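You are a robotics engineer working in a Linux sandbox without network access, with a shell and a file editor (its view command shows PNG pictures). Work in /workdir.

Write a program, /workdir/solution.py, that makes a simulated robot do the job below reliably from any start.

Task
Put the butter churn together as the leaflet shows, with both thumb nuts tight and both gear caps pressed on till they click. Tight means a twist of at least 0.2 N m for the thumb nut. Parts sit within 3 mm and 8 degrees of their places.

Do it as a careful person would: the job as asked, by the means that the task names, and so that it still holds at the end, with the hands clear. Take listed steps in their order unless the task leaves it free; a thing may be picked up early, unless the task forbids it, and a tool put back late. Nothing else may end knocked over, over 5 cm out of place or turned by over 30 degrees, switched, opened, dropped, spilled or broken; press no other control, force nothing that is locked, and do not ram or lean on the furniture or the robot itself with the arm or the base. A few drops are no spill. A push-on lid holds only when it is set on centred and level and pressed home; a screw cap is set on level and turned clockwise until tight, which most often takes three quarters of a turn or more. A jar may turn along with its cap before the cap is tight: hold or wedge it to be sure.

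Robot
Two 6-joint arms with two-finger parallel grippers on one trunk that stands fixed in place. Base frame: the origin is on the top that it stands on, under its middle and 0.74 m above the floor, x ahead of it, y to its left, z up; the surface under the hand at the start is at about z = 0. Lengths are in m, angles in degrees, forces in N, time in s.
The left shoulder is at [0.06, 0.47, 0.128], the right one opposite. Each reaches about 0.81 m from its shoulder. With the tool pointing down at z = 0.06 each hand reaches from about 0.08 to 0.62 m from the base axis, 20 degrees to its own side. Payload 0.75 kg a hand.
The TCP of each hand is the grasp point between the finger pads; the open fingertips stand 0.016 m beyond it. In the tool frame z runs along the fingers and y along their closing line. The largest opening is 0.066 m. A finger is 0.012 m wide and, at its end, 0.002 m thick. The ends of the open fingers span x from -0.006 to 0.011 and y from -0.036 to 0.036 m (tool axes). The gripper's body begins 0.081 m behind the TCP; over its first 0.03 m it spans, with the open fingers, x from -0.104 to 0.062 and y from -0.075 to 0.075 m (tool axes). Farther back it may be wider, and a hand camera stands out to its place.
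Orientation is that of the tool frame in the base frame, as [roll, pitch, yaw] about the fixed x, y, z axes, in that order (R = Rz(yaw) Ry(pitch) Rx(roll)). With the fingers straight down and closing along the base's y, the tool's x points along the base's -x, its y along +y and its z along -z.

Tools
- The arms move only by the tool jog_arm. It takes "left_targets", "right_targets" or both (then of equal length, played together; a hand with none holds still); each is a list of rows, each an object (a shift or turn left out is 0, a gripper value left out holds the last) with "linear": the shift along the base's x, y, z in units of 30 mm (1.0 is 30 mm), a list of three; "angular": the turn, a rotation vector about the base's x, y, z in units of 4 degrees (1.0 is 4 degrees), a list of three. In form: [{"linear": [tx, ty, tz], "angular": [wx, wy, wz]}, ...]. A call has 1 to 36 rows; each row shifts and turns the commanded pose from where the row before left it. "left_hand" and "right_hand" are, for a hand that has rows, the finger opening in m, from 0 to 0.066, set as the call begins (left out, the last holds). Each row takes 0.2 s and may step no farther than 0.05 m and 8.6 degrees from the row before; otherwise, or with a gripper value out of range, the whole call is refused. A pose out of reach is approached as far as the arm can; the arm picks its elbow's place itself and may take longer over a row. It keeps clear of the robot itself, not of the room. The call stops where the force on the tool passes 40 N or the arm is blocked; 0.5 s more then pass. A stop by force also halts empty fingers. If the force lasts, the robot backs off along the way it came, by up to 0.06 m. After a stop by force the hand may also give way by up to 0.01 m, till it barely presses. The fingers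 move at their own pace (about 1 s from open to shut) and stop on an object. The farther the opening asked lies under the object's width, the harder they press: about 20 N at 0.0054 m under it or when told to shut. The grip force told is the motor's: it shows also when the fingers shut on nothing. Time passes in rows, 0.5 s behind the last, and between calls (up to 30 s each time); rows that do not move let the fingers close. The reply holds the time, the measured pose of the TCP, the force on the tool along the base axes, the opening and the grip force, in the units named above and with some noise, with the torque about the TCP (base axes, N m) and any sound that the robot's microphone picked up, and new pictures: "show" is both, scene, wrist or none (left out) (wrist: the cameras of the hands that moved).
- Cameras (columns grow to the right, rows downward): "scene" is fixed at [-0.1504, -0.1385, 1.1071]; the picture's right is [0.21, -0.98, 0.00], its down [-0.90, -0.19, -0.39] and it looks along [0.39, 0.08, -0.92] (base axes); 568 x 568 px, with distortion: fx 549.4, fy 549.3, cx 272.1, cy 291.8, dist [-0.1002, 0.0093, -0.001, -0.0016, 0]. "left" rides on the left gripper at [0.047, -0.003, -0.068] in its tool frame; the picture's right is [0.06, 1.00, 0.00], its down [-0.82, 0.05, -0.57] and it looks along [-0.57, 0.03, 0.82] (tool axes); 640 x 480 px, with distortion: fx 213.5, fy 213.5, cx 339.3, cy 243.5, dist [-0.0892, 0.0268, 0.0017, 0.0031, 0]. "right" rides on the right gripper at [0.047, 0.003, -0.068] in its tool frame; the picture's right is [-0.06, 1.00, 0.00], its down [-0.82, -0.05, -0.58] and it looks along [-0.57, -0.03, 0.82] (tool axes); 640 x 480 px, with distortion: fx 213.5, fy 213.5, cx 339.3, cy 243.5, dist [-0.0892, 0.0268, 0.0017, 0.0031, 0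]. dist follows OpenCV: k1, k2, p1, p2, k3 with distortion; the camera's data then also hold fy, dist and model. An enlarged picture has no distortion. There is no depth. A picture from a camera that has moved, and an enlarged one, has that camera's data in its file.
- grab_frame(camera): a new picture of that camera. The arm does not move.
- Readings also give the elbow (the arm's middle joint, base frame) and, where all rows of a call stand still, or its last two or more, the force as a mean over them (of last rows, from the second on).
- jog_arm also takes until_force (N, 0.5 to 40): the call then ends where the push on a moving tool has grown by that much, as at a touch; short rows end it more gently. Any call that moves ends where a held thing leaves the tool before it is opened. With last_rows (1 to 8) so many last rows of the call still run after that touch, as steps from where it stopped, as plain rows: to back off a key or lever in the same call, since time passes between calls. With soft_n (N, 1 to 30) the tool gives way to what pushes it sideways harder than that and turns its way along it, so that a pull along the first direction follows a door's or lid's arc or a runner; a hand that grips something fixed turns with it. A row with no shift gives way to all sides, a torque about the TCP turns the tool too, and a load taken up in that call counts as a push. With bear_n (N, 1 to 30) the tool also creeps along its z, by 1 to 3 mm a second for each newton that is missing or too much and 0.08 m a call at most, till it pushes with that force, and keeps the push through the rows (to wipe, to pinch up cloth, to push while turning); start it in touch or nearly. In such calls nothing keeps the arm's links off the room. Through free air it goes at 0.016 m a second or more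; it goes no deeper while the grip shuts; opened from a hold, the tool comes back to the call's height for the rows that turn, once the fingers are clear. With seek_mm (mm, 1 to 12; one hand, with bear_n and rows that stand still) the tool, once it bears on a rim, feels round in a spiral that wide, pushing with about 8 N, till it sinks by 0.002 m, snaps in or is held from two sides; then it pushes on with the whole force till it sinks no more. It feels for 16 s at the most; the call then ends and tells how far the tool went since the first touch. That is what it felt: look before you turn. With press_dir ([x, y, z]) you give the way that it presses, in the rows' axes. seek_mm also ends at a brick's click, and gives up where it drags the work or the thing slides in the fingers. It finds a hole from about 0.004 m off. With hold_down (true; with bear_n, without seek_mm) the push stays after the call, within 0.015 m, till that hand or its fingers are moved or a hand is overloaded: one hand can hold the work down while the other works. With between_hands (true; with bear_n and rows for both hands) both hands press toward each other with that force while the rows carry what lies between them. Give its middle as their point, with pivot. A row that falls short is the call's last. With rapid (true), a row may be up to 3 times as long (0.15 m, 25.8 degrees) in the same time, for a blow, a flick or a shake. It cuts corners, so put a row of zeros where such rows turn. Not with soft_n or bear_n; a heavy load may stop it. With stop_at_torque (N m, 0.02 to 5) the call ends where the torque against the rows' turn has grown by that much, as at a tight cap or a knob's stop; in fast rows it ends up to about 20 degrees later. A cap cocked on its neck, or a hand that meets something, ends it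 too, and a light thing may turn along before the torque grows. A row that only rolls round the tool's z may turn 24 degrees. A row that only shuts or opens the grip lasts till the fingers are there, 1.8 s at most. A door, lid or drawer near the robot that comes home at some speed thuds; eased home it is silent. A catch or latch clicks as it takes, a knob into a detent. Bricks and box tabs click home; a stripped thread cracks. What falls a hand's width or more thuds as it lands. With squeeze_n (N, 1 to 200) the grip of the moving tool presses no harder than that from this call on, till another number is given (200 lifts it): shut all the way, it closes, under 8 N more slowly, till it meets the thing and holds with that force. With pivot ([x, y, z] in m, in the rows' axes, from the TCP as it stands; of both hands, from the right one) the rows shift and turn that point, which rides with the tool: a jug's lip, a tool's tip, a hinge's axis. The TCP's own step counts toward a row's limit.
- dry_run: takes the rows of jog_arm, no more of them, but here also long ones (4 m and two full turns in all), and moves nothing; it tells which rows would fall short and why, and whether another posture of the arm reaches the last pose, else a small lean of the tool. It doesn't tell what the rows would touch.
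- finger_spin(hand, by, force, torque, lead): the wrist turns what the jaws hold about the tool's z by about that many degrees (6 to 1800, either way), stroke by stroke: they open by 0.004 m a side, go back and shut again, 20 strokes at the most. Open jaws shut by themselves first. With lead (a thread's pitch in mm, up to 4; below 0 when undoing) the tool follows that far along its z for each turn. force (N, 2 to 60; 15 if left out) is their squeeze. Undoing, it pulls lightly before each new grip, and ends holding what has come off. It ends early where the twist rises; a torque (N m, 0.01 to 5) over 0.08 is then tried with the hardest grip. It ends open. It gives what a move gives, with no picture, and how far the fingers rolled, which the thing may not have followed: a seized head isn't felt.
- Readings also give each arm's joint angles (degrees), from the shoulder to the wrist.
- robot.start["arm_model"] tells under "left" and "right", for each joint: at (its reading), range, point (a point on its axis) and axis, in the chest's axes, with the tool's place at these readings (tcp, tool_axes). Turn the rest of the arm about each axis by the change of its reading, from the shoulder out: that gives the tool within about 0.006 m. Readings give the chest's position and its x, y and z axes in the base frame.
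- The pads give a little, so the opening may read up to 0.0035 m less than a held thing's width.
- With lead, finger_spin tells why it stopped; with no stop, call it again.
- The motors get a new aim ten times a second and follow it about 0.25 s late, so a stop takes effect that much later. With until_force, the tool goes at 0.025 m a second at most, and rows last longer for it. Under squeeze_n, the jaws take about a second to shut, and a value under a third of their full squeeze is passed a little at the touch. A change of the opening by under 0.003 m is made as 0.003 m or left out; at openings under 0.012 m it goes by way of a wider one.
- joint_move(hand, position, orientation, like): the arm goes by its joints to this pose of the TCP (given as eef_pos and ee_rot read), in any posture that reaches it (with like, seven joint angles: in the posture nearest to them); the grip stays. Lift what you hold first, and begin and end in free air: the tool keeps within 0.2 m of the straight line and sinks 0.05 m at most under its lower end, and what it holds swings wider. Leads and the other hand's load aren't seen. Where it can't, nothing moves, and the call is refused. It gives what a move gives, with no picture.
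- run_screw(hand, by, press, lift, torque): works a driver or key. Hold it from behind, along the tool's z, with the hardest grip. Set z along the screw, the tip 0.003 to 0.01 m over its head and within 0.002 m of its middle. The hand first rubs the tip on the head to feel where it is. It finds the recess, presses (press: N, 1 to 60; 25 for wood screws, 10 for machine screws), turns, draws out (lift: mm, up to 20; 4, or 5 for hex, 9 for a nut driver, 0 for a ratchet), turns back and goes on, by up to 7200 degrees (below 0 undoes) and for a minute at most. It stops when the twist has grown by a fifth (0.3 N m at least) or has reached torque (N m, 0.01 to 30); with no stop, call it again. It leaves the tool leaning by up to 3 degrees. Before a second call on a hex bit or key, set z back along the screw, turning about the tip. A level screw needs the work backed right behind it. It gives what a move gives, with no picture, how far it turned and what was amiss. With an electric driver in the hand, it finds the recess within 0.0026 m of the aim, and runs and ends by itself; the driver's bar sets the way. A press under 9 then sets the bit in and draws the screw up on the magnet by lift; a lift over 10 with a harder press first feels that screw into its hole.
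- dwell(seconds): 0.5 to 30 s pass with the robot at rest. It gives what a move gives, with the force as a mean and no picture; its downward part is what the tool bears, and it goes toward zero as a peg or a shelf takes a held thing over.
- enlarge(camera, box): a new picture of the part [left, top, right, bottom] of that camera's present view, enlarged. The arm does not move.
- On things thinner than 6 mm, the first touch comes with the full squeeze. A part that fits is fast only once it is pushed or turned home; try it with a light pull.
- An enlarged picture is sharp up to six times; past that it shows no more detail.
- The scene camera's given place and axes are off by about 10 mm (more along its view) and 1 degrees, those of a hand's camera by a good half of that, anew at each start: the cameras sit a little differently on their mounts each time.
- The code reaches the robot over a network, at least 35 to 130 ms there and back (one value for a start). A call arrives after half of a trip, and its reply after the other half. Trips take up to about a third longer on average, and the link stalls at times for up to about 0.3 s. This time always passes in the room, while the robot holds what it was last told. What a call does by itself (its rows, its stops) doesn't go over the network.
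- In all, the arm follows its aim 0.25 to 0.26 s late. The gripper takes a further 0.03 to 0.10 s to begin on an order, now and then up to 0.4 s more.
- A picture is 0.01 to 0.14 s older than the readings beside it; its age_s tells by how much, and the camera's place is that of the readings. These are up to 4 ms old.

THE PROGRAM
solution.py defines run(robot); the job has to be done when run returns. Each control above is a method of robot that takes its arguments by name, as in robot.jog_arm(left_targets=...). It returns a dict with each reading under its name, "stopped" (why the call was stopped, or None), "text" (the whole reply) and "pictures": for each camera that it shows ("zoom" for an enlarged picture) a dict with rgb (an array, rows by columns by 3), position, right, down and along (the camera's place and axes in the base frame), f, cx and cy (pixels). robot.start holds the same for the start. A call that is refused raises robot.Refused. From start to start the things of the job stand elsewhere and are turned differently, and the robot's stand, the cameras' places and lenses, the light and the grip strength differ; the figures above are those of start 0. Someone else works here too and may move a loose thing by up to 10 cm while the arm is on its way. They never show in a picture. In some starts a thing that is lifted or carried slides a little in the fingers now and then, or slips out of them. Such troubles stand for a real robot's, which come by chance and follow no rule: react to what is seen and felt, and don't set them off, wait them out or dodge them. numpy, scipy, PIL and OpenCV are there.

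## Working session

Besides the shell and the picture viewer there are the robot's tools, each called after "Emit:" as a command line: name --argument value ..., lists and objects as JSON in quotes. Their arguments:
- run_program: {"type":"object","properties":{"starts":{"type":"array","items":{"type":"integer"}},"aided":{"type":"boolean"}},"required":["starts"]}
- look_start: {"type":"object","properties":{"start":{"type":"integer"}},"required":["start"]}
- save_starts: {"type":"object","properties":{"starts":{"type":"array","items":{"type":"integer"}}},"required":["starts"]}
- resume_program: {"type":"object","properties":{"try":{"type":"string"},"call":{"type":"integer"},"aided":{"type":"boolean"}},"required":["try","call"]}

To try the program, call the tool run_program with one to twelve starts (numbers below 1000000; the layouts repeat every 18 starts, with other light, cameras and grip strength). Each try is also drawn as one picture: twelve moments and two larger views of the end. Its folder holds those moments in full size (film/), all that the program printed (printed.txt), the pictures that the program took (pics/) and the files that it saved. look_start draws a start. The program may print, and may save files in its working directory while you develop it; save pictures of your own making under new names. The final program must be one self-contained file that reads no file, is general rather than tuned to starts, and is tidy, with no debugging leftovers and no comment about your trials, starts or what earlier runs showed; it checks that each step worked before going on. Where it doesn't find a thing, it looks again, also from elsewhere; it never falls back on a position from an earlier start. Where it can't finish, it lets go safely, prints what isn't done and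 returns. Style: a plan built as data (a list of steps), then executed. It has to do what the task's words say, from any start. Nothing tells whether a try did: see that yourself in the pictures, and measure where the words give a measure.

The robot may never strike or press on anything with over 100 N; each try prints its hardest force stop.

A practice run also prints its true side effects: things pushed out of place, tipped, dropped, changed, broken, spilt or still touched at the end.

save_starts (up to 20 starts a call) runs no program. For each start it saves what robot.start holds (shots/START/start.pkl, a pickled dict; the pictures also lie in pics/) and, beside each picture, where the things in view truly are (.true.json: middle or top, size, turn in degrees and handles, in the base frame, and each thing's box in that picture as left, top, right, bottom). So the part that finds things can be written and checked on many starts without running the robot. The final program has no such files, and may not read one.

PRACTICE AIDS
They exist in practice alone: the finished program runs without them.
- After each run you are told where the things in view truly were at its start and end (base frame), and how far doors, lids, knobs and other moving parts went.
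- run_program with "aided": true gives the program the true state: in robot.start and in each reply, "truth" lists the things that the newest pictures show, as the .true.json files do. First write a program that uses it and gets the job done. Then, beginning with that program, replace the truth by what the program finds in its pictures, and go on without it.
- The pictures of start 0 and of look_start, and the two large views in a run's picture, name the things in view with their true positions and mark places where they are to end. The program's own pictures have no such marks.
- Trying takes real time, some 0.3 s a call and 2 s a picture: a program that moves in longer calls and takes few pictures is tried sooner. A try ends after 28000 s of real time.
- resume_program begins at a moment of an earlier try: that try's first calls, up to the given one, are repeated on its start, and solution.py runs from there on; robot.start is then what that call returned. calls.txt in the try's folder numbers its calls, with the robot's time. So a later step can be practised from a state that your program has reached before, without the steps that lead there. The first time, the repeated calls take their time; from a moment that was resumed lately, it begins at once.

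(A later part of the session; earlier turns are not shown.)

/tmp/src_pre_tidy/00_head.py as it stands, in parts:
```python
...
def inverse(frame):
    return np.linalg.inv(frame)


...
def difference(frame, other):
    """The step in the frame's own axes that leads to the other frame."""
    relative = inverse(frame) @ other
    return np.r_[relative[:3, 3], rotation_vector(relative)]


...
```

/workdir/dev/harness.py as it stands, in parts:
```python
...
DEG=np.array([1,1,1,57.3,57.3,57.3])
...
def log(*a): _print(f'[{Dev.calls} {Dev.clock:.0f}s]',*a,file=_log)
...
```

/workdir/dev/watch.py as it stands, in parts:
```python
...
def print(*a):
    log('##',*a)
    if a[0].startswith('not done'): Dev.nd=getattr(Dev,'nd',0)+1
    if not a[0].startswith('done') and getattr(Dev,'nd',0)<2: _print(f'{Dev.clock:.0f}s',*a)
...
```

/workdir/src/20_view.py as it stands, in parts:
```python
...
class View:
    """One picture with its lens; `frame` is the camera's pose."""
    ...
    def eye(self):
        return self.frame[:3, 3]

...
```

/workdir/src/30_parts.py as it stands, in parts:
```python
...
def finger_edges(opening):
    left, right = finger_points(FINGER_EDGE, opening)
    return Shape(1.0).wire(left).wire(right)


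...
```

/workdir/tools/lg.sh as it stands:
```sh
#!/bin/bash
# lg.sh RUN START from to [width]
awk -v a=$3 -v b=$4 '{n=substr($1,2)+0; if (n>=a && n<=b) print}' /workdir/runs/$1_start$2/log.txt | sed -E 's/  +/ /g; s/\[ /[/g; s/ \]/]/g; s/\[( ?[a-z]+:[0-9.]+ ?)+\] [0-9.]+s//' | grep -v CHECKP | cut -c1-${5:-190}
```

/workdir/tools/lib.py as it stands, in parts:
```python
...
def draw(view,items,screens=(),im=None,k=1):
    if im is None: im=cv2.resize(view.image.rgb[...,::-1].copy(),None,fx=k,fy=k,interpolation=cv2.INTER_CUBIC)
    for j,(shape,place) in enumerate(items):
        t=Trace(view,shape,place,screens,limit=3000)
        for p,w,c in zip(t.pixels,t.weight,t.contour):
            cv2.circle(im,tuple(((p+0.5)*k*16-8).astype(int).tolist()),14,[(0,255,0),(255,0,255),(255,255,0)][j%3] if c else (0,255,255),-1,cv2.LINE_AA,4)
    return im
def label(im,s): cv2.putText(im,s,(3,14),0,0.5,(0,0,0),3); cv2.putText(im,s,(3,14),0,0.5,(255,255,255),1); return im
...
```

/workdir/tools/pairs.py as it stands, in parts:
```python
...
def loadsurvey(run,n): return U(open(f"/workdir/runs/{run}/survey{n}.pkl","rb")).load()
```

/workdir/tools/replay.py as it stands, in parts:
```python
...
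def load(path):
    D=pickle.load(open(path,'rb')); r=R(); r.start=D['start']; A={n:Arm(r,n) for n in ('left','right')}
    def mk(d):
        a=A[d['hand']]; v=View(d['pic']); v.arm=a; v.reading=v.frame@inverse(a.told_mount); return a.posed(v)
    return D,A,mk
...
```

```bash
cd /workdir && cat > tools/fing.py <<'EOF'
exec(open('/workdir/tools/pairs.py').read())
def finger_views(run):
    """the finger pictures of the first survey: (arm name, view with the told mount as frame)"""
    scene=loadsurvey(run,1)[0]; L=[l for l in open(f'/workdir/runs/{run}/log.txt') if 'fingers left' in l or 'fingers right' in l]
    Z_=sorted(glob.glob(f'/workdir/runs/{run}/pics/*_zoom.png')); out=[]
    end=int(next(l for l in open(f'/workdir/runs/{run}/log.txt') if 'calib' in l)[1:].split()[0])
    L=[l for l in L if int(l[1:].split()[0])<=end]
    full=sorted(glob.glob(f'/workdir/runs/{run}/pics/*_left.json')+glob.glob(f'/workdir/runs/{run}/pics/*_right.json'))
    for l,f in zip(L,Z_):
        arm=scene.arms['right' in l]; p=json.load(open(f[:-4]+'.json')); p['rgb']=cv2.imread(f)[...,::-1].copy()
        v=View(p); out.append((arm,v,f))
    return out
if __name__=='__main__':
    ims=[]
    for run,which in (('030_start19',[0,1,5]),('030_start23',[0,6,7,12]),('030_start18',[0,1])):
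        F=finger_views(run)
        for i in which:
            arm,v,f=F[i]; p=json.load(open(f[:-4]+'.json'))
            v.frame=arm.told_mount; place=arm.told_mount@inverse(arm.mount)
            print(run,i,arm.name,round(arm.mount_score,2),(difference(arm.told_mount,arm.mount)*DEG).round(1),p['f'],p['cx'],p['cy'])
            ims.append(label(draw(v,[(finger_edges(66),place),(finger_edges(66),np.eye(4))]),f'{run} {arm.name} {i}'))
    cv2.imwrite('/tmp/f.png',np.vstack([np.hstack(ims[i:i+3]) for i in (0,3,6)]))
EOF
python3 tools/fing.py; python3 - <<'EOF'
exec(open('/workdir/tools/pairs.py').read())
for run in sorted(glob.glob('/workdir/runs/0[23][690]_start*')):
    run=os.path.basename(run)
    if not os.path.exists(f'/workdir/runs/{run}/survey1.pkl') or run[:3] not in ('026','029','030'): continue
    s=loadsurvey(run,1)[0]
    print(run,*[f'{a.mount_score:.2f} {(difference(a.told_mount,a.mount)*DEG).round(1)}' for a in s.arms])
EOF
```

```text
030_start19 0 left 0.97 [-2.2  0.5  6.6  0.1  0.5  0.2] 375.6 321.1 266.6
030_start19 1 right 0.77 [11.5 -4.7 -2.3  0.1 -1.7  1.8] 365.9 326.1 266.1
030_start19 5 right 0.77 [11.5 -4.7 -2.3  0.1 -1.7  1.8] 399.0 336.3 245.4
030_start23 0 left 0.77 [ 9.5 -2.1 -6.7 -0.2 -1.   1. ] 354.4 320.5 272.6
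030_start23 6 left 0.77 [ 9.5 -2.1 -6.7 -0.2 -1.   1. ] 392.1 325.9 261.7
030_start23 7 right 0.58 [-11.3   1.2   5.8   0.    1.5  -2.6] 367.6 324.0 265.1
030_start23 12 right 0.58 [-11.3   1.2   5.8   0.    1.5  -2.6] 339.7 321.7 265.1
030_start18 0 left 0.87 [ 1.8 -0.2 -1.2  0.   1.1  0.2] 377.1 324.9 265.7
030_start18 1 right 0.98 [ 7.3 -3.5 -3.9 -0.1 -0.2  0.4] 367.4 326.9 263.2
026_start1 0.96 [-6.6  1.1  3.6 -0.1  0.  -0.1] 0.96 [-1.3 -4.6 -3.5  0.1  0.2  0.4]
026_start14 0.95 [-0.4 -1.1 -6.2  0.6  0.6 -0.2] 0.97 [ 2.5 -4.2  2.  -0.9 -0.5  0.1]
026_start15 0.96 [-3.1 -4.5 -7.1 -0.  -0.1  0.1] 0.91 [-4.7  4.7  2.1 -0.1  0.2  0.5]
026_start16 0.93 [ 0.6 -5.  -1.9 -0.2  0.8  0.7] 0.94 [ 1.5  4.5 -0.1 -0.2 -0.3 -0.1]
026_start2 0.93 [-0.2 -1.3 -4.7  0.5  0.5  0.3] 0.96 [ 2.6 -0.6 -3.5 -0.3 -0.   0.3]
026_start3 0.91 [ 9.7 -1.7  9.1  0.1  0.7  0.3] 0.93 [-6.5 -2.  -5.9 -0.1 -0.3 -0.4]
026_start4 0.98 [ 0.  -3.  -2.3  0.2  0.1 -0. ] 0.94 [ 0.4 -1.6  1.2 -0.2 -0.4  0.4]
026_start7 0.96 [-1.5 -1.5  0.   0.3  0.1  0.2] 0.92 [-6.1  2.3  6.5 -0.3 -0.6  0.1]
029_start0 0.92 [-7.8 -2.6  4.3  0.   0.1  0.2] 0.90 [-1.9  1.9  5.3  0.1 -0.1  0.5]
029_start10 0.96 [-6.  -4.5 -3.3 -0.3 -0.5 -0.1] 0.94 [-0.3  0.1  1.1 -0.6  0.3  0.5]
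029_start11 0.91 [ 5.  -6.   2.5  0.5  0.8 -0.2] 0.92 [ 0.7  2.4 -1.4  0.5 -0.1  0.3]
029_start12 0.91 [ 5.  -1.4 -0.2 -0.5  0.7 -0. ] 0.93 [-0.6  0.   3.3 -0.9  0.1 -0.1]
029_start13 0.94 [-2.8 -0.   2.4 -0.2  0.2 -0.3] 0.96 [-2.9 -0.3  1.3 -0.3 -0.4 -0.2]
029_start17 0.95 [-3.3 -3.4 -1.3 -0.   0.4 -0.1] 0.93 [-1.9  2.8 -2.4 -0.1 -0.   0.7]
029_start5 0.91 [ 1.  -2.2 10.1 -0.   0.1 -0.1] 0.97 [ -3.5  -1.3 -10.    0.4   0.3  -0. ]
029_start6 0.91 [ 4.4 -6.  -5.1 -0.2  0.1 -0.8] 0.95 [ 3.4 -5.5  3.8 -0.2 -0.2  0.1]
029_start8 0.96 [ 1.2 -5.6  4.1 -0.   0.3 -0.5] 0.96 [ 0.2  0.5 -3.7  0.4 -0.3  0.5]
029_start9 0.94 [-5.8 -4.   7.3 -0.6  0.3 -0.4] 0.96 [ 3.9 -3.1  1.7 -0.5 -0.8  0.4]
030_start18 0.87 [ 1.8 -0.2 -1.2  0.   1.1  0.2] 0.98 [ 7.3 -3.5 -3.9 -0.1 -0.2  0.4]
030_start19 0.97 [-2.2  0.5  6.6  0.1  0.5  0.2] 0.77 [11.5 -4.7 -2.3  0.1 -1.7  1.8]
030_start20 0.94 [ 0.6 -2.3 -3.1 -0.1  1.3 -0.1] 0.93 [-3.   7.1  9.3 -1.1 -0.1  0.5]
030_start21 0.95 [ 3.  -2.9  3.7  0.1  0.5 -0.3] 0.95 [ 4.8 -0.8  3.6  0.1 -0.2 -0.1]
030_start22 0.97 [-4.5 -3.5  8.3 -0.9 -0.2  0.1] 0.95 [-7.2 -6.5  4.1 -0.3 -0.4  0.5]
030_start23 0.77 [ 9.5 -2.1 -6.7 -0.2 -1.   1. ] 0.58 [-11.3   1.2   5.8   0.    1.5  -2.6]
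030_start24 0.92 [ 4.9 -2.9  7.8  0.3  0.2 -0.2] 0.94 [-6.3 -0.6  5.8  0.2 -0.1 -0.4]
030_start25 0.96 [ 0.  -6.1  6.  -0.2 -0.2 -0.3] 0.94 [ 6.8  1.6 -9.8 -0.3  0.4 -0. ]
030_start26 0.97 [-1.5 -3.1  7.8 -0.1  0.2  0.4] 0.88 [-3.   6.   8.1  0.5 -0.7  0.2]
030_start27 0.91 [ 1.6  2.7  2.1 -0.1 -0.1 -0. ] 0.93 [ 4.3  4.9  3.6 -0.1 -0.1 -0.5]
```

View /tmp/f.png

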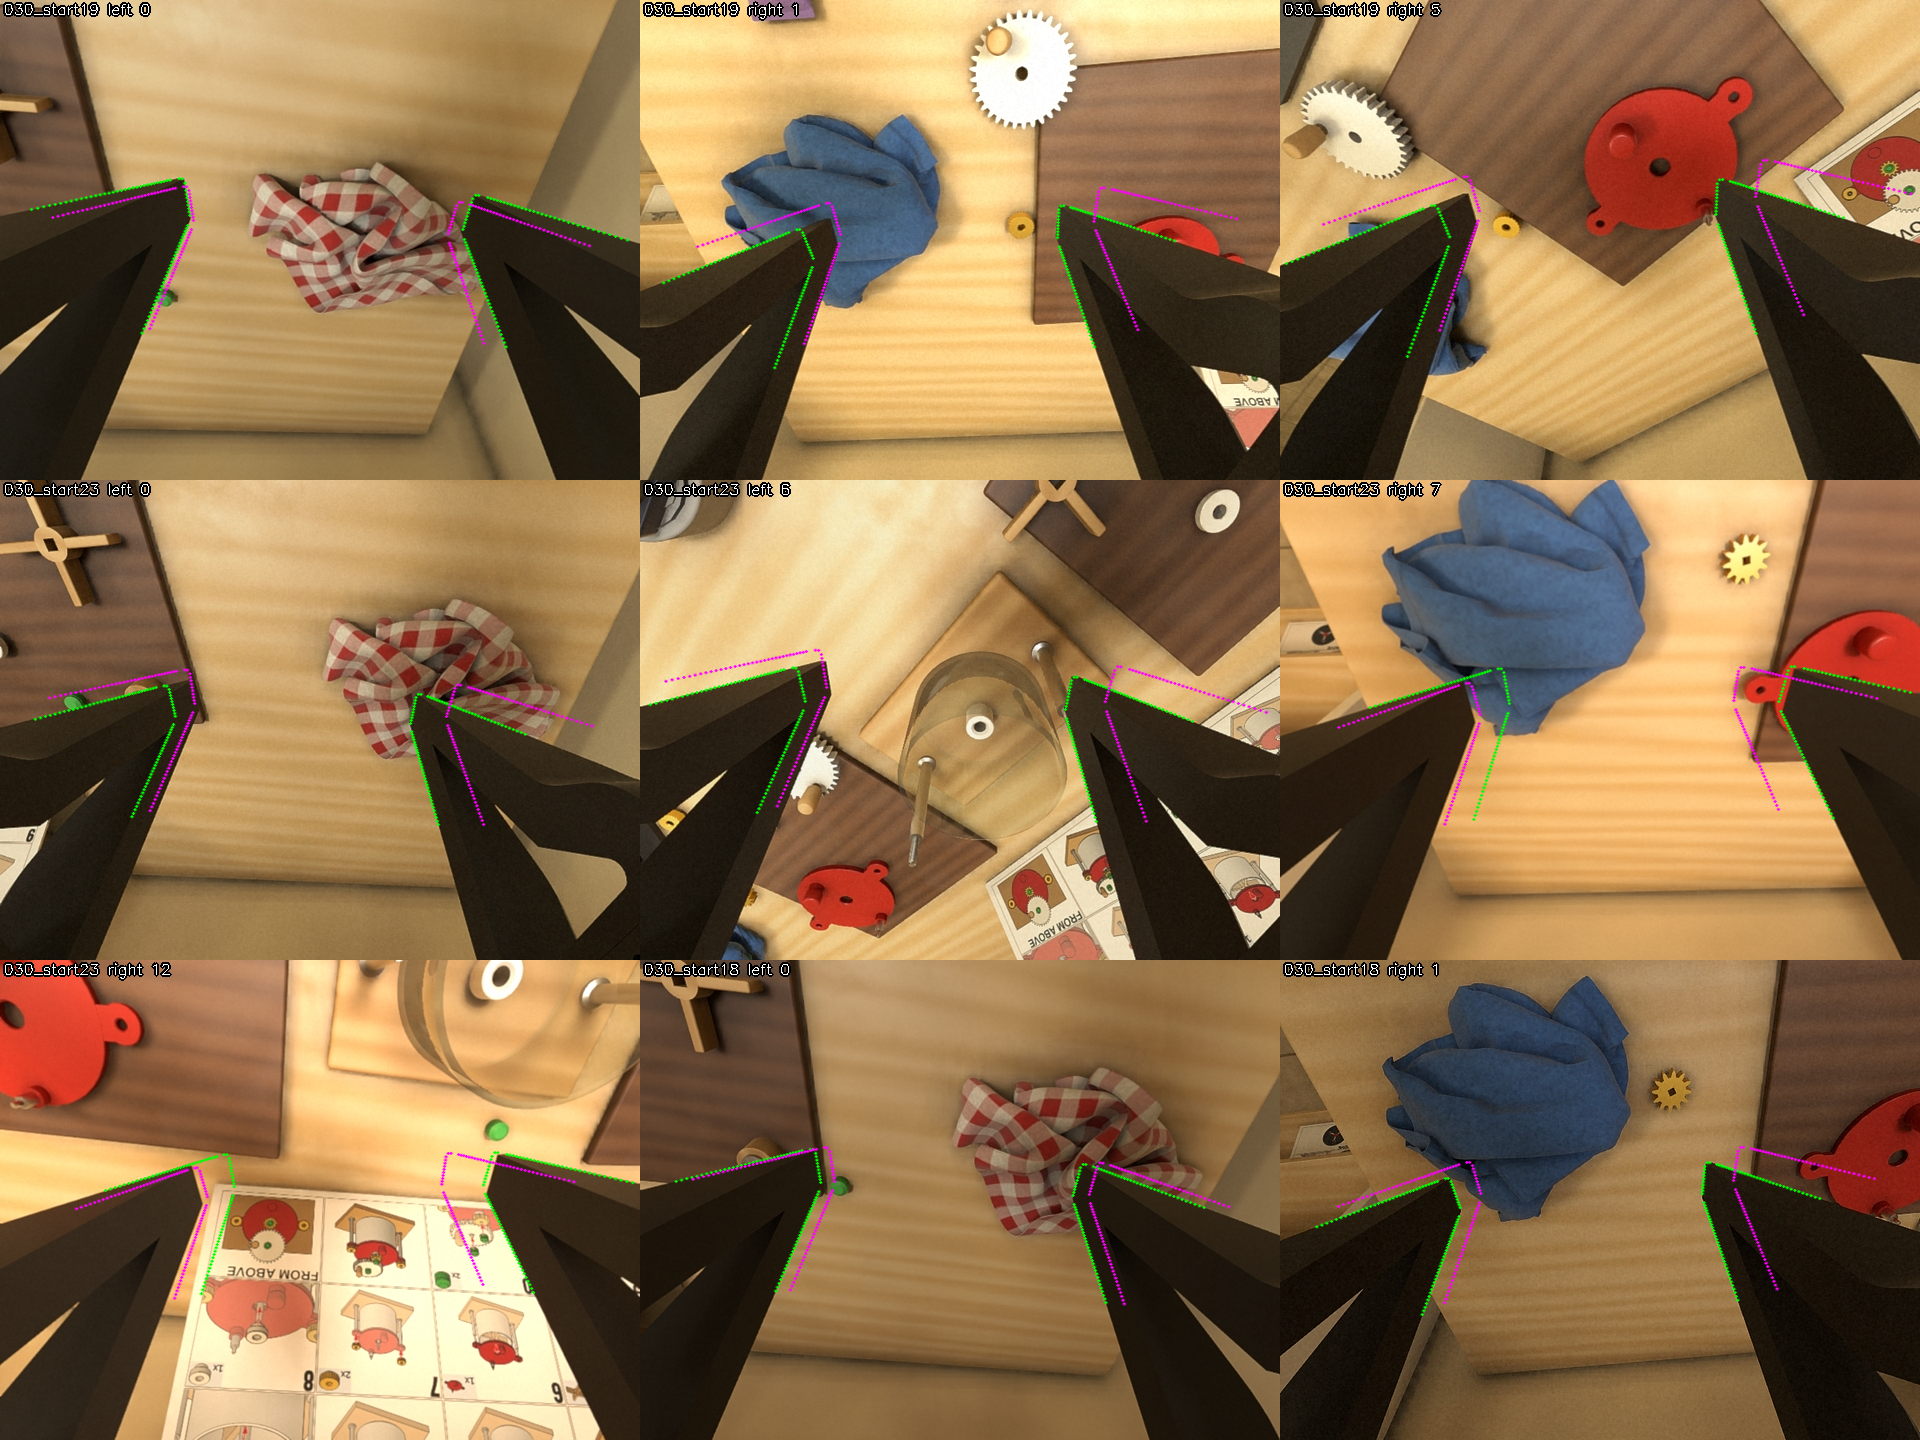

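```bash
cd /workdir && grep -n "##" runs/030_start20/log.txt | cut -c1-150; tools/lg.sh 030 20 1395 1600 240 | head -70
```

```text
24:[99 146s] ## done: stand the shaft in the jar's bearing
33:[118 175s] ## setback (slide a paddle onto the shaft): a part slipped out of the left hand
290:[410 542s] ## setback (slide a paddle onto the shaft): the paddle does not go on
292:[412 548s] ## setback (slide a paddle onto the shaft): a part slipped out of the left hand
316:[519 686s] ## done: slide a paddle onto the shaft
335:[585 769s] ## done: slide the spacer onto the shaft
371:[670 857s] ## done: slide the other paddle onto the shaft
390:[739 945s] ## done: set the lid onto the posts
408:[793 1015s] ## done: set a thumb nut onto the left post
464:[983 1289s] ## done: tighten the left thumb nut
482:[1080 1365s] ## done: set the other thumb nut onto the right post
530:[1230 1598s] ## done: tighten the right thumb nut
549:[1297 1684s] ## done: slide the bushing into the lid
570:[1364 1758s] ## done: set the small gear onto the shaft
589:[1423 1826s] ## done: set the crank wheel onto the lid's axle
612:[1498 1917s] ## done: set a gear cap onto the shaft
625:[1526 1968s] ## done: press the shaft's cap home
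643:[1576 2058s] ## setback (set the other gear cap onto the axle): the gear cap is not on its seat
649:[1605 2128s] ## setback (set the other gear cap onto the axle): the right arm was stopped: stopped in row 1 (right hand): the force on the tool pa
657:[1628 2192s] ## setback (set the other gear cap onto the axle): the gear cap cannot be made out in the fingers
692:[1738 2444s] ## done: set the other gear cap onto the axle
702:[1760 2478s] ## done: press the axle's cap home
[1400 1805s] approach 26.8 in 7: off [-0.2 -0.6 26.7] F [-0.7 -0.2 -2.1] rot [-0.2 0.2 -0.3] open 16.5
[1404 1809s] sink 18.8 True in 4: off [0.4 0.4 18.] F [3.4 3.3 0.4] rot [-0.1 -0.1 -0.] open 16.5 behind 0.0
[1415 1818s] sink -1.5 False in 11: off [-0.2 -0.5 -0.] F [1.9 0.4 6.6] rot [0.7 -0.3 0.] open 16.5 behind 8.9
[1423 1826s] fit churn churn s=0.65 n=950 d= [1.3 -0.9 1.8 -0. -0.1 0.1] at [318.5 -46.4 -0.8] yaw -81 tilt 0.1
[1423 1826s] fit fitted crank wheel s=0.75 n=427 d= [-0.3 0.8 -0.9 -0.1 0.3 -0.2] at [372.6 -38.2 135.3] yaw -82 tilt 0.3
[1423 1826s] INSPECT crank wheel height -0.9 miss [0.7 0.4 -0.9] TRUE [374. -42. 158.] foot 135 yaw -82 tilt 0 TRUE [319. -50. 72.] foot 0 yaw -82 tilt 0
[1423 1826s] ## done: set the crank wheel onto the lid's axle
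[1423 1826s] STEP 12 set a gear cap onto the shaft
[1423 1826s] WAY gear cap [425. 154. 21.] left cost 12.0 jaws 33 pick az -91 slant 16 slack 32 | end az -67 slant 20 slack 13 at [318. -46. 148.] 1.1s
[1429 1844s] loose gear cap s=0.73 n=253 d= [-0.7 -1. 0.7 -4.7 3.3 -12.2] mid [424.5 153.4 19.9] yaw -13 tilt 0 TRUE [428. 150. 19.] foot 12 yaw 97 tilt 0 
[1429 1844s] WAY gear cap [425. 153. 20.] left cost 12.0 jaws 33 pick az -45 slant 20 slack 22 | end az -67 slant 20 slack 13 at [318. -46. 148.] 1.0s
[1437 1856s] approach 15.4 in 7: off [-1.3 0.7 14.5] F [-0.8 -0.6 0.4] rot [0.1 0.2 -0.2] open 33.0
[1440 1858s] sink -0.2 True in 3: off [-0.1 1. -1.4] F [0. 0.3 1.9] rot [0.1 0.1 0.1] open 33.0 behind 0.4
[1443 1861s] load gear cap s=0.71 n=81 d= [0.3 0.7 -0.6 -0.1 0.5 0.] mid [424.9 152.8 19.3] yaw 0 tilt 1 open 16.0 grip 21.9 TRUE [428. 150. 19.] foot 12 yaw 97 tilt 0 
[1446 1866s] load gear cap s=0.70 n=81 d= [0. 0.1 -0.1 0. -0.1 0.] mid [326.1 -51.2 199.2] yaw -22 tilt 1 open 16.0 grip 22.3 TRUE [327. -53. 198.] foot 191 yaw 76 tilt 1 
[1450 1873s] fit churn churn s=0.54 n=663 d= [0.4 -0.1 0.3 0.1 0. 0.2] at [318.5 -46.8 -0.5] yaw -81 tilt 0.1
[1450 1873s] fit fitted shaft s=0.71 n=61 d= [-0. 0. -0.1 0.2 0.1 1.7] at [318.2 -46.9 26.6] yaw -80 tilt 0.2
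[1452 1878s] load gear cap s=0.72 n=82 d= [-0.2 0.3 -2.5 0.6 0.3 0.] mid [314.5 -49.4 189.2] yaw -20 tilt 1 open 16.0 grip 22.1 TRUE [315. -51. 188.] foot 181 yaw 78 tilt 1 
[1462 1886s] approach 12.0 in 10: off [0.5 0.7 14.7] F [-1.1 2.3 -2.6] rot [-0.2 -0.2 0.1] open 16.0
[1469 1893s] sink 4.0 False in 7: off [0.3 -0.3 12.9] F [0.7 -1.6 2.1] rot [-0.5 -0. 0.] open 16.0 behind 8.1
[1469 1893s] sink -1.5 False in 0: off [0.3 -0.3 12.9] F [0.7 -1.6 2.1] rot [-0.5 -0. 0.] open 16.0 behind 8.1
[1471 1894s] load gear cap s=0.73 n=82 d= [0. -0.1 -0.1 0. -0. 0.] mid [316.6 -46.8 181.9] yaw -20 tilt 0 open 16.0 grip 22.2 TRUE [317. -49. 181.] foot 174 yaw 78 tilt 0 
[1482 1903s] approach 15.9 in 11: off [0.9 0.7 12.8] F [-1.4 2.1 -1.9] rot [0.5 0. 0.3] open 16.0
[1485 1906s] sink 7.9 True in 3: off [1.1 -0.7 6.6] F [2.4 -5.3 1.4] rot [0.1 -0.2 0.1] open 16.0 behind 0.0
[1490 1910s] sink -1.5 False in 5: off [-0.3 -0.6 0.9] F [1.9 -2.6 4.9] rot [-0.7 -0.4 -0.2] open 16.0 behind 9.0
[1498 1917s] fit churn churn s=0.58 n=980 d= [-0.1 0. 0. 0. 0. -0.] at [318.5 -46.8 -0.5] yaw -81 tilt 0.0
[1498 1917s] fit fitted gear cap s=0.79 n=251 d= [0.3 0.1 1.5 0.1 -0.2 1.1] at [318.3 -47.3 150.2] yaw -19 tilt 0.3
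[1498 1917s] INSPECT gear cap height 1.5 miss [0.3 -0.1 1.5] TRUE [319. -49. 156.] foot 149 yaw 79 tilt 0 TRUE [319. -50. 72.] foot 0 yaw -82 tilt 0
[1498 1917s] ## done: set a gear cap onto the shaft
[1498 1917s] STEP 13 press the shaft's cap home
[1505 1936s] fit churn churn s=0.68 n=1104 d= [-0.4 0.2 -0.9 -0.1 0. -0.2] at [318.6 -46.3 -1.4] yaw -81 tilt 0.1
[1505 1936s] fit fitted gear cap s=0.71 n=256 d= [0.3 0. 1.5 -0.1 -0.1 -1.4] at [318.5 -46.8 149.2] yaw -20 tilt 0.1
[1505 1936s] INSPECT gear cap height 1.5 miss [0.3 -0.1 1.5] TRUE [319. -49. 156.] foot 149 yaw 79 tilt 0 TRUE [319. -50. 72.] foot 0 yaw -82 tilt 0
[1511 1949s] approach 4.0 in 5: off [-0.3 -0.7 4.4] F [-0.4 -1.1 0.2] rot [-0.1 -0. -0.1] open 0.0
[1514 1952s] sink -7.0 False in 3: off [0.6 1.4 1.1] F [1.8 1.5 7.5] rot [0.1 -0.1 -0.1] open 0.0 behind 4.6
[1515 1955s] >> jog_arm None heard: snap
[1515 1955s] bear 13 [319.1 -44.1 179.8] F [-0.7 -0.9 13.8]
[1526 1968s] fit churn churn s=0.51 n=986 d= [-0.1 0.2 0.4 -0.1 0. -0.] at [318.8 -46.2 -0.9] yaw -81 tilt 0.1
[1526 1968s] fit fitted gear cap s=0.71 n=206 d= [0.1 -0. 0.4 -0.1 -0.5 -4.9] at [318.5 -46.8 148.6] yaw -25 tilt 0.5
[1526 1968s] INSPECT gear cap height 0.4 miss [0.1 -0.1 0.4] TRUE [319. -49. 155.] foot 148 yaw 79 tilt 0 TRUE [319. -50. 72.] foot 0 yaw -82 tilt 0
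[1526 1968s] ## done: press the shaft's cap home
[1526 1968s] STEP 14 set the other gear cap onto the axle
[1526 1968s] WAY gear cap [468. 359. 8.] left cost 14.4 jaws 33 pick az -60 slant 13 slack 31 | end az -66 slant 20 slack 8 at [372. -39. 149.] 1.2s
[1532 1986s] loose gear cap s=0.64 n=230 d= [4.6 -0.4 8.1 3.6 -90. -2.2] mid [465.4 358.7 8.6] yaw -9 tilt 87 TRUE [472. 355. 8.] foot -4 yaw -92 tilt 87 
[1532 1986s] WAY gear cap [465. 359. 9.] left cost 33.6 jaws 33 pick az 176 slant 39 slack 13 | end az -96 slant 50 slack 23 at [372. -39. 149.] 9.9s
[1539 2010s] approach 16.6 in 6: off [-0.2 -0.4 15.7] F [0.2 0. 1.7] rot [0. -0.1 0.1] open 33.0
[1542 2013s] sink -0.2 True in 3: off [0.3 -1.1 -0.5] F [-0.4 -1.2 0.4] rot [0.1 -0.3 -0.2] open 33.0 behind 1.2
[1545 2016s] load gear cap s=0.44 n=78 d= [1.3 -0.9 -1.5 1.9 -1.6 -0.6] mid [466. 358.5 9.] yaw 5 tilt 89 open 16.0 grip 22.0 TRUE [472. 354. 8.] foot -4 yaw -89 tilt 89 
[1548 2024s] load gear cap s=0.58 n=79 d= [0.1 0. -0.1 0.2 -0.1 -0.7] mid [379. -37. 192.6] yaw 99 tilt 4 open 16.0 grip 22.3 TRUE [381. -40. 191.] foot 183 yaw -28 tilt 4 
[1552 2030s] fit churn churn s=0.57 n=716 d= [1.1 -0.9 0.7 0. -0.1 -0.1] at [318.1 -47.5 -0.2] yaw -82 tilt 0.1
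[1552 2030s] fit fitted lid s=0.67 n=138 d= [-0.4 0.5 -0.3 -0.3 -0.1 0.1] at [317.3 -47.6 121.3] yaw -81 tilt 0.3
[1554 2036s] load gear cap s=0.58 n=80 d= [0.1 -0.1 -0.1 -0. -0.1 -1.2] mid [369.9 -34.8 189.6] yaw 98 tilt 1 open 16.0 grip 22.2 TRUE [371. -38. 188.] foot 181 yaw -29 tilt 1 
[1560 2041s] approach 12.0 in 6: off [-0.1 -0.4 11.4] F [-0.1 0. 2.5] rot [-0.2 0. 0.] open 16.0
[1568 2048s] sink 4.0 False in 8: off [0.3 -3.2 7.] F [-0.2 1.3 8.2] rot [-1.2 -0.4 0.3] open 16.0 behind 8.1
[1568 2048s] sink -1.5 False in 0: off [0.3 -3.2 7.] F [-0.2 1.3 8.2] rot [-1.2 -0.4 0.3] open 16.0 behind 8.1
[1576 2058s] fit churn churn s=0.66 n=1086 d= [-0.3 0. 0.3 0. -0.1 0.] at [318.1 -47.2 0.1] yaw -82 tilt 0.1
[1576 2058s] fit fitted gear cap s=0.17 n=226 d= [-1.2 -1.2 6.9 0.5 -2.2 -0.4] at [373.3 -39.8 156.2] yaw 98 tilt 2.3
[1576 2058s] INSPECT gear cap height inf miss [1.4 -1. 6.9] TRUE [370. -53. 155.] foot 145 yaw -25 tilt 90 TRUE [319. -50. 72.] foot 0 yaw -82 tilt 0
[1576 2058s] ## setback (set the other gear cap onto the axle): the gear cap is not on its seat
[1576 2058s] STEP 14 set the other gear cap onto the axle
[1576 2058s] WAY gear cap [373. -40. 163.] right cost 12.7 jaws 33 pick az 83 slant 22 slack 20 | end az 99 slant 20 slack 18 at [372. -39. 149.] 0.9s
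[1582 2081s] loose gear cap s=0.57 n=162 d= [-3.7 1.2 -0.7 23.3 -93.7 -71.9] mid [369.8 -49.9 155.3] yaw 4 tilt 90 TRUE [370. -53. 155.] foot 145 yaw -25 tilt 90 
[1582 2081s] WAY gear cap [370. -50. 155.] FERRY right cost 56.6 jaws 33 pick az -119 slant 34 slack 26 | end az 135 slant 46 slack 36 at [331. -253. 14.] 14.3s
```

```bash
cd /workdir && for s in 18 20 21 22 24 25 26 27; do echo "== $s"; grep "INSPECT" runs/030_start$s/log.txt | sed -E 's/  +/ /g; s/\[ /[/g' | sed -E 's/.*INSPECT (.*) height.*TRUE (\[[^]]*\]) foot [-0-9]+ yaw ([-0-9]+) tilt.*/\1 \2 \3/' | awk '{k=$(NF-3) $(NF-2) $NF; if (k!=p) printf "%s; ", $0; p=k}'; echo; done
```

```text
== 18
shaft [270. 2. 72.] -81; thumb nut [269. 2. 72.] -80; thumb nut [275. 22. 72.] -87; thumb nut [268. 16. 72.] -94; 
== 20
shaft [325. -52. 72.] -80; thumb nut [324. -53. 72.] -79; thumb nut [322. -45. 72.] -79; thumb nut [319. -50. 72.] -82; 
== 21
shaft [332. -2. 72.] -94; thumb nut [331. -2. 72.] -93; thumb nut [333. 12. 72.] -92; thumb nut [332. 11. 72.] -93; thumb nut [328. 6. 72.] -97; bushing [328. 7. 72.] -96; 
== 22
shaft [318. -140. 72.] -90; thumb nut [315. -138. 72.] -90; thumb nut [315. -140. 72.] -91; 
== 24
shaft [324. -6. 72.] -94; thumb nut [323. -6. 72.] -94; thumb nut [326. -3. 72.] -95; thumb nut [322. -7. 72.] -100; crank wheel [322. -8. 72.] -101; 
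== 25
shaft [313. -148. 72.] -91; thumb nut [300. -145. 72.] -91; thumb nut [299. -147. 72.] -92; 
== 26
shaft [318. -40. 72.] -90; thumb nut [318. -39. 72.] -90; thumb nut [320. -37. 72.] -91; thumb nut [320. -38. 72.] -91; 
== 27
shaft [318. -40. 72.] -90; thumb nut [322. -18. 72.] -93; thumb nut [316. -21. 72.] -97; 
```

```bash
cd /workdir && tools/lg.sh 030 20 1583 1761 240 | head -60; echo ======; tools/lg.sh 030 20 99 420 200 | grep -v "sink\|approach\|load pad\|WIGGLE" | head -40;  tools/lg.sh 030 20 215 290 200 | head -24
```

```text
[1605 2128s] >> jog_arm stopped in row 1 (right hand): the force on the tool passed its limit at 40 N (the readings are from after the stop); the commanded pose is now the measured one stopped in row 1 (right hand): the force on the tool pa
[1605 2128s] ## setback (set the other gear cap onto the axle): the right arm was stopped: stopped in row 1 (right hand): the force on the tool passed its limit at 40 N (the readings are from after the stop); the commanded pose is now the m
[1607 2131s] STEP 14 set the other gear cap onto the axle
[1607 2131s] WAY gear cap [370. -50. 155.] FERRY right cost 57.9 jaws 33 pick az 61 slant 34 slack 27 | end az -15 slant 32 slack 29 at [378. -253. 16.] 13.4s
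[1612 2157s] loose gear cap s=0.66 n=142 d= [-1.8 0. -1. -1.6 2.3 -15.5] mid [368.9 -48.5 154.8] yaw -11 tilt 88 TRUE [369. -52. 155.] foot 146 yaw -23 tilt 88 
[1612 2157s] WAY gear cap [369. -48. 155.] FERRY right cost 63.7 jaws 33 pick az 62 slant 36 slack 13 | end az 150 slant 47 slack 45 at [327. -250. 16.] 13.4s
[1618 2183s] approach 16.7 in 5: off [0.7 -0.2 12.9] F [-2.4 -1.2 -0.8] rot [-0.3 0.4 -0.4] open 33.0
[1623 2187s] sink -0.2 False in 5: off [2.2 -0.3 2.] F [2. 0.1 10.1] rot [0.9 -0.2 -0.1] open 32.0 behind 9.3
[1626 2190s] load gear cap s=0.24 n=62 d= [-2.4 0.8 -1.1 5.3 -9.3 -0.1] mid [366.9 -46.5 153.8] yaw -3 tilt 96 open 14.5 grip 22.6 TRUE [367. -51. 155.] foot 143 yaw -29 tilt 95 
[1628 2192s] ## setback (set the other gear cap onto the axle): the gear cap cannot be made out in the fingers
[1630 2196s] STEP 14 set the other gear cap onto the axle
[1630 2196s] WAY gear cap [369. -49. 155.] FERRY right cost 67.0 jaws 33 pick az -118 slant 36 slack 14 | end az 135 slant 47 slack 35 at [332. -254. 16.] 11.9s
[1635 2218s] loose gear cap s=0.70 n=128 d= [-0.3 0.9 -0.5 -0.7 -7.4 -0.4] mid [367.9 -47.6 155.7] yaw -4 tilt 90 TRUE [367. -51. 155.] foot 144 yaw -30 tilt 90 
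[1635 2218s] WAY gear cap [368. -48. 156.] FERRY left cost 32.4 jaws 33 pick az -122 slant 25 slack 11 | end az -75 slant 20 slack 15 at [178. -125. 8.] 12.0s
[1641 2251s] loose gear cap s=0.67 n=181 d= [-4. 2.8 1.1 -1.8 1.5 -21.2] mid [363.3 -46.2 156.3] yaw -19 tilt 88 TRUE [364. -49. 155.] foot 146 yaw -29 tilt 87 
[1641 2251s] WAY gear cap [363. -46. 156.] FERRY left cost 28.5 jaws 33 pick az -121 slant 27 slack 13 | end az -75 slant 20 slack 21 at [163. -5. 8.] 13.2s
[1646 2275s] approach 16.6 in 4: off [-0.3 -1.4 22.9] F [-2. 1.6 -1.6] rot [-0.3 -0.1 -0.] open 33.3
[1650 2278s] sink -0.2 True in 4: off [-0.3 -0.7 0.2] F [1.4 -2.2 3.8] rot [0.2 0. -0.] open 33.5 behind 0.5
[1653 2281s] load gear cap s=0.61 n=82 d= [0.4 0.7 -1.3 3.7 -0.6 -0.] mid [361.9 -46.1 156.] yaw 3 tilt 91 open 16.0 grip 21.8 TRUE [363. -49. 155.] foot 143 yaw -28 tilt 90 
[1656 2287s] load gear cap s=0.66 n=83 d= [-0.2 -0.3 0.3 0.1 1.1 0.] mid [165.6 -3.9 59.2] yaw 34 tilt 91 open 16.0 grip 22.0 TRUE [167. -3. 59.] foot 47 yaw 15 tilt 89 
[1664 2294s] approach 24.0 in 8: off [0.9 0.6 24.4] F [-0.5 1.3 0.4] rot [0.2 0.2 0.2] open 16.0
[1669 2298s] sink 6.0 True in 5: off [0.3 0.2 4.7] F [-0.3 0.1 0.2] rot [0.1 -0.1 0.2] open 16.0 behind 0.0
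[1672 2301s] sink -8.0 False in 3: off [0.6 -1. 0.2] F [-0.4 3.5 8.1] rot [-0.3 0. -0.2] open 16.0 behind 3.9
[1675 2304s] WAY gear cap [165. -13. 9.] FERRY left cost 43.9 jaws 33 pick az -73 slant 21 slack 12 | end az -120 slant 47 slack 23 at [137. -39. 4.] 15.5s
[1679 2330s] >> jog_arm None left hand out of reach, approached as far as the arm can: row 12 (row 12: joint 5 at its end (1 is at the shoulder); short by 0.01 m and 0.0 degrees)
[1681 2333s] loose gear cap s=0.58 n=194 d= [-2.2 1.6 -1.3 -2.6 -1.3 -28.3] mid [162.5 -12.5 9.7] yaw -0 tilt 87 TRUE [164. -13. 8.] foot -4 yaw 15 tilt 87 
[1681 2333s] WAY gear cap [162. -12. 10.] right cost 38.6 jaws 33 pick az -74 slant 38 slack 5 | end az 99 slant 50 slack 30 at [372. -39. 149.] 11.5s
[1682 2354s] >> jog_arm None left hand out of reach, approached as far as the arm can: row 9 (row 9: joint 5 at its end (1 is at the shoulder); short by 0.022 m and 0.0 degrees)
[1688 2369s] loose gear cap s=0.67 n=212 d= [0.3 1.1 -1.2 -0.6 -0.1 -12.5] mid [162.7 -11.1 9.5] yaw -6 tilt 86 TRUE [164. -13. 8.] foot -4 yaw 15 tilt 87 
[1688 2369s] WAY gear cap [163. -11. 9.] right cost 36.1 jaws 33 pick az -74 slant 37 slack 5 | end az 99 slant 50 slack 30 at [372. -39. 149.] 11.2s
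[1697 2396s] approach 16.7 in 8: off [-0.4 -1.2 15.9] F [0.2 0.5 0.8] rot [-0.4 -0.2 0.3] open 33.0
[1700 2399s] sink -0.2 True in 3: off [-0.4 -0.8 -0.2] F [0.2 -0.3 1.2] rot [-0.2 -0.1 0.] open 33.0 behind 1.4
[1703 2402s] load gear cap s=0.66 n=89 d= [-1.4 0.8 -3.5 0.7 2.2 0.3] mid [160.3 -8.3 9.8] yaw 9 tilt 87 open 15.8 grip 22.4 TRUE [161. -11. 9.] foot -3 yaw 16 tilt 87 
[1707 2413s] load gear cap s=0.59 n=89 d= [-0.2 0.8 -0.1 3.1 0.8 0.8] mid [374.2 -37.3 195.3] yaw 176 tilt 6 open 16.0 grip 22.0 TRUE [374. -40. 195.] foot 187 yaw -157 tilt 6 
[1711 2418s] fit churn churn s=0.35 n=701 d= [-1. 1.2 -1.3 -0.1 0. -0.2] at [319.1 -46.1 -1.2] yaw -82 tilt 0.1
[1711 2418s] fit fitted lid s=0.63 n=159 d= [0.5 -0.6 -0.2 -0.1 0.1 0.5] at [318. -46.9 120.1] yaw -81 tilt 0.5
[1713 2421s] load gear cap s=0.66 n=91 d= [0.1 -0.1 -0.4 -2.4 -1.1 0.2] mid [367.3 -39.2 183.1] yaw 174 tilt 2 open 16.0 grip 21.9 TRUE [367. -42. 183.] foot 175 yaw -158 tilt 2 
[1722 2429s] approach 12.0 in 9: off [-0.8 -0.1 11.8] F [0.4 0.2 0.9] rot [-0.3 -0. 0.1] open 16.0
[1728 2434s] sink 4.0 True in 6: off [-0.1 0.5 2.1] F [0.2 0. 0.7] rot [0.1 -0.2 0.3] open 16.0 behind 0.9
[1730 2436s] sink -1.5 False in 2: off [0.6 1. 1.3] F [-0.6 -2.7 9.8] rot [0.9 0.3 -0.2] open 16.0 behind 6.0
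[1738 2444s] fit churn churn s=0.44 n=1071 d= [-0.6 0.3 -0.3 0. 0.1 1.5] at [319.3 -45.5 -1.5] yaw -80 tilt 0.1
[1738 2444s] fit fitted gear cap s=0.75 n=229 d= [-0.3 1.3 1.4 0.2 -1.1 2.3] at [372.6 -37.9 148.9] yaw 177 tilt 1.1
[1738 2444s] INSPECT gear cap height 1.4 miss [0.2 -1.4 1.4] TRUE [373. -41. 156.] foot 149 yaw -159 tilt 0 TRUE [319. -50. 72.] foot 0 yaw -82 tilt 0
[1738 2444s] ## done: set the other gear cap onto the axle
[1738 2444s] STEP 15 press the axle's cap home
[1745 2459s] approach 4.0 in 6: off [0.8 0. 4.5] F [-1. 0.4 0.9] rot [0.1 0.2 0.1] open 0.0
[1748 2461s] sink -7.0 False in 3: off [1.9 -0.2 1.9] F [-0.1 1. 8.] rot [0.4 -0.3 -0.3] open 0.0 behind 5.2
[1749 2465s] >> jog_arm None heard: snap
[1749 2465s] bear 13 [372.9 -39.2 180.4] F [-2.7 -2.3 13.4]
[1760 2478s] fit churn churn s=0.43 n=832 d= [2.2 -0.6 -0.7 -0.1 0. 2.1] at [319.1 -47.7 -2.2] yaw -78 tilt 0.1
[1760 2478s] fit fitted gear cap s=0.62 n=201 d= [-0.5 1.2 1.3 -0.3 0.1 -5.4] at [372.6 -37.8 147.9] yaw 174 tilt 0.4
[1760 2478s] INSPECT gear cap height 1.3 miss [0.4 -1.2 1.3] TRUE [373. -41. 155.] foot 148 yaw -159 tilt 0 TRUE [319. -50. 72.] foot 0 yaw -82 tilt 0
[1760 2478s] ## done: press the axle's cap home
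======
[99 146s] fit churn stand s=0.61 n=1153 d= [-0. -0. -0.5 0. -0.1 -0.1] at [325.2 -50.1 0.1] yaw -79 tilt 0.1
[99 146s] fit fitted shaft s=0.67 n=523 d= [-0.6 -0.2 0.6 0.1 -0.1 1.5] at [324.9 -49.4 26.7] yaw -78 tilt 0.1
[99 146s] INSPECT shaft height 0.6 miss [-0.3 0.6 0.6] TRUE [325. -51. 91.] foot 26 yaw -168 tilt 0 TRUE [325. -52. 72.] foot 0 yaw -80 tilt 0
[99 146s] ## done: stand the shaft in the jar's bearing
[99 146s] STEP 1 slide a paddle onto the shaft
[99 146s] WAY paddle [219. 168. 23.] left cost 19.6 jaws 40 pick az -145 slant 19 slack 42 | end az -33 slant 20 slack 15 at [325. -49. 79.] 1.2s
[104 156s] loose paddle s=0.65 n=348 d= [-0.7 0.6 0.4 0.4 1.9 0.7] mid [218.6 167.5 23.7] yaw 81 tilt 0 TRUE [223. 167. 23.] foot 12 yaw 170 tilt 0 
[104 156s] WAY paddle [219. 167. 24.] left cost 19.8 jaws 40 pick az -144 slant 20 slack 41 | end az -33 slant 20 slack 15 at [325. -49. 79.] 1.2s
[118 175s] >> jog_arm stopped in row 5 (left hand): the held thing left the tool; the commanded pose is now the measured one stopped in row 5 (left hand): the held thing left the tool; the commanded p
[118 175s] ## setback (slide a paddle onto the shaft): a part slipped out of the left hand
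[150 216s] calib 0.87 [array([0.8, 0.2, -0.2, 0.1, 2.4, 5.1]), array([1.2, 0.1, -0.2, -1. , -1.5, -0.2])] 5s
[150 216s] fit find_stand churn s=0.48 n=1881 d= [138.7 -61.7 -0.2 -0.1 0. 17.8] at [324.2 -48.9 -0.1] yaw -79 tilt 0.1
[150 216s] things stand [324. -49. 72.] | shaft [324. -48. 91.] | lid [426. -310. 31.] | wheel [244. -249. 36.] | r cap [425. 154. 19.] | r cap [467. 360. 9.] | pacer [334. 287. 19.] | shing [364. 197
[150 216s] STEP 1 slide a paddle onto the shaft
[150 216s] WAY paddle [186. 191. 7.] left cost 19.7 jaws 40 pick az 18 slant 11 slack 34 | end az 147 slant 20 slack 16 at [324. -48. 78.] 1.3s
[156 256s] loose paddle s=0.59 n=327 d= [-2.3 -1.5 -0.4 -2.2 -2.5 -0.5] mid [185.6 188.4 20.7] yaw 63 tilt 13 TRUE [189. 189. 20.] foot -5 yaw 151 tilt 14 
[157 256s] WAY paddle [186. 188. 21.] left cost 19.2 jaws 40 pick az 18 slant 8 slack 36 | end az 147 slant 20 slack 16 at [324. -48. 78.] 1.4s
[188 295s] fit churn churn s=0.64 n=742 d= [1. 0.6 0.2 -0.1 -0.1 0.3] at [324.9 -49.7 0.1] yaw -79 tilt 0.2
[188 295s] fit fitted shaft s=0.68 n=461 d= [0. -0.1 -0. -0.1 -0.1 1.] at [324.6 -49.1 26.7] yaw -77 tilt 0.3
[410 542s] ## setback (slide a paddle onto the shaft): the paddle does not go on
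[412 548s] >> jog_arm stopped in row 16 (left hand): the held thing left the tool; the commanded pose is now the measured one heard: thud | stopped in row 16 (left hand): the held thing left the tool;
[412 548s] ## setback (slide a paddle onto the shaft): a part slipped out of the left hand
[215 319s] >> jog_arm None left hand out of reach, approached as far as the arm can: row 1 (row 1: the arm is stretched; short by 0.011 m and 1.0 degrees)
[216 320s] >> jog_arm None left hand out of reach, approached as far as the arm can: row 1 (row 1: the arm is stretched; short by 0.012 m and 1.0 degrees)
[217 321s] >> jog_arm None left hand out of reach, approached as far as the arm can: row 1 (row 1: the arm is stretched; short by 0.012 m and 1.0 degrees)
[218 322s] >> jog_arm None left hand out of reach, approached as far as the arm can: row 1 (row 1: the arm is stretched; short by 0.011 m and 1.0 degrees)
[219 323s] >> jog_arm None left hand out of reach, approached as far as the arm can: row 1 (row 1: the arm is stretched; short by 0.01 m and 1.0 degrees)
[220 324s] >> jog_arm None left hand out of reach, approached as far as the arm can: row 1 (row 1: the arm is stretched; short by 0.011 m and 1.0 degrees)
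[221 324s] >> jog_arm None left hand out of reach, approached as far as the arm can: row 1 (row 1: the arm is stretched; short by 0.009 m and 0.0 degrees)
[222 325s] >> jog_arm None left hand out of reach, approached as far as the arm can: row 1 (row 1: the arm is stretched; short by 0.011 m and 0.0 degrees)
[223 326s] >> jog_arm None left hand out of reach, approached as far as the arm can: row 1 (row 1: the arm is stretched; short by 0.01 m and 0.0 degrees)
[224 327s] >> jog_arm None left hand out of reach, approached as far as the arm can: row 1 (row 1: the arm is stretched; short by 0.008 m and 0.0 degrees)
[225 328s] >> jog_arm None left hand out of reach, approached as far as the arm can: row 1 (row 1: the arm is stretched; short by 0.01 m and 0.0 degrees)
[226 329s] >> jog_arm None left hand out of reach, approached as far as the arm can: row 1 (row 1: the arm is stretched; short by 0.011 m and 1.0 degrees)
[227 330s] >> jog_arm None left hand out of reach, approached as far as the arm can: row 1 (row 1: the arm is stretched; short by 0.011 m and 0.0 degrees)
[228 330s] >> jog_arm None left hand out of reach, approached as far as the arm can: row 1 (row 1: the arm is stretched; short by 0.012 m and 1.0 degrees)
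[229 331s] >> jog_arm None left hand out of reach, approached as far as the arm can: row 1 (row 1: the arm is stretched; short by 0.011 m and 0.0 degrees)
[230 332s] >> jog_arm None left hand out of reach, approached as far as the arm can: row 1 (row 1: the arm is stretched; short by 0.01 m and 1.0 degrees)
[231 333s] >> jog_arm None left hand out of reach, approached as far as the arm can: row 1 (row 1: the arm is stretched; short by 0.009 m and 0.0 degrees)
[232 334s] >> jog_arm None left hand out of reach, approached as far as the arm can: row 1 (row 1: the arm is stretched; short by 0.01 m and 0.0 degrees)
[233 334s] approach 110.0 in 43: off [-7.2 14.6 107.5] F [1. -1.3 0.4] rot [-1. -0.4 -0.1] open 23.0
[234 335s] >> jog_arm None left hand out of reach, approached as far as the arm can: row 1 (row 1: the arm is stretched; short by 0.007 m and 1.0 degrees)
[235 336s] >> jog_arm None left hand out of reach, approached as far as the arm can: row 1 (row 1: the arm is stretched; short by 0.008 m and 0.0 degrees)
[236 337s] >> jog_arm None left hand out of reach, approached as far as the arm can: row 1 (row 1: the arm is stretched; short by 0.009 m and 0.0 degrees)
[237 338s] >> jog_arm None left hand out of reach, approached as far as the arm can: row 1 (row 1: the arm is stretched; short by 0.008 m and 0.0 degrees)
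[238 339s] >> jog_arm None left hand out of reach, approached as far as the arm can: row 1 (row 1: the arm is stretched; short by 0.008 m and 0.0 degrees)
```

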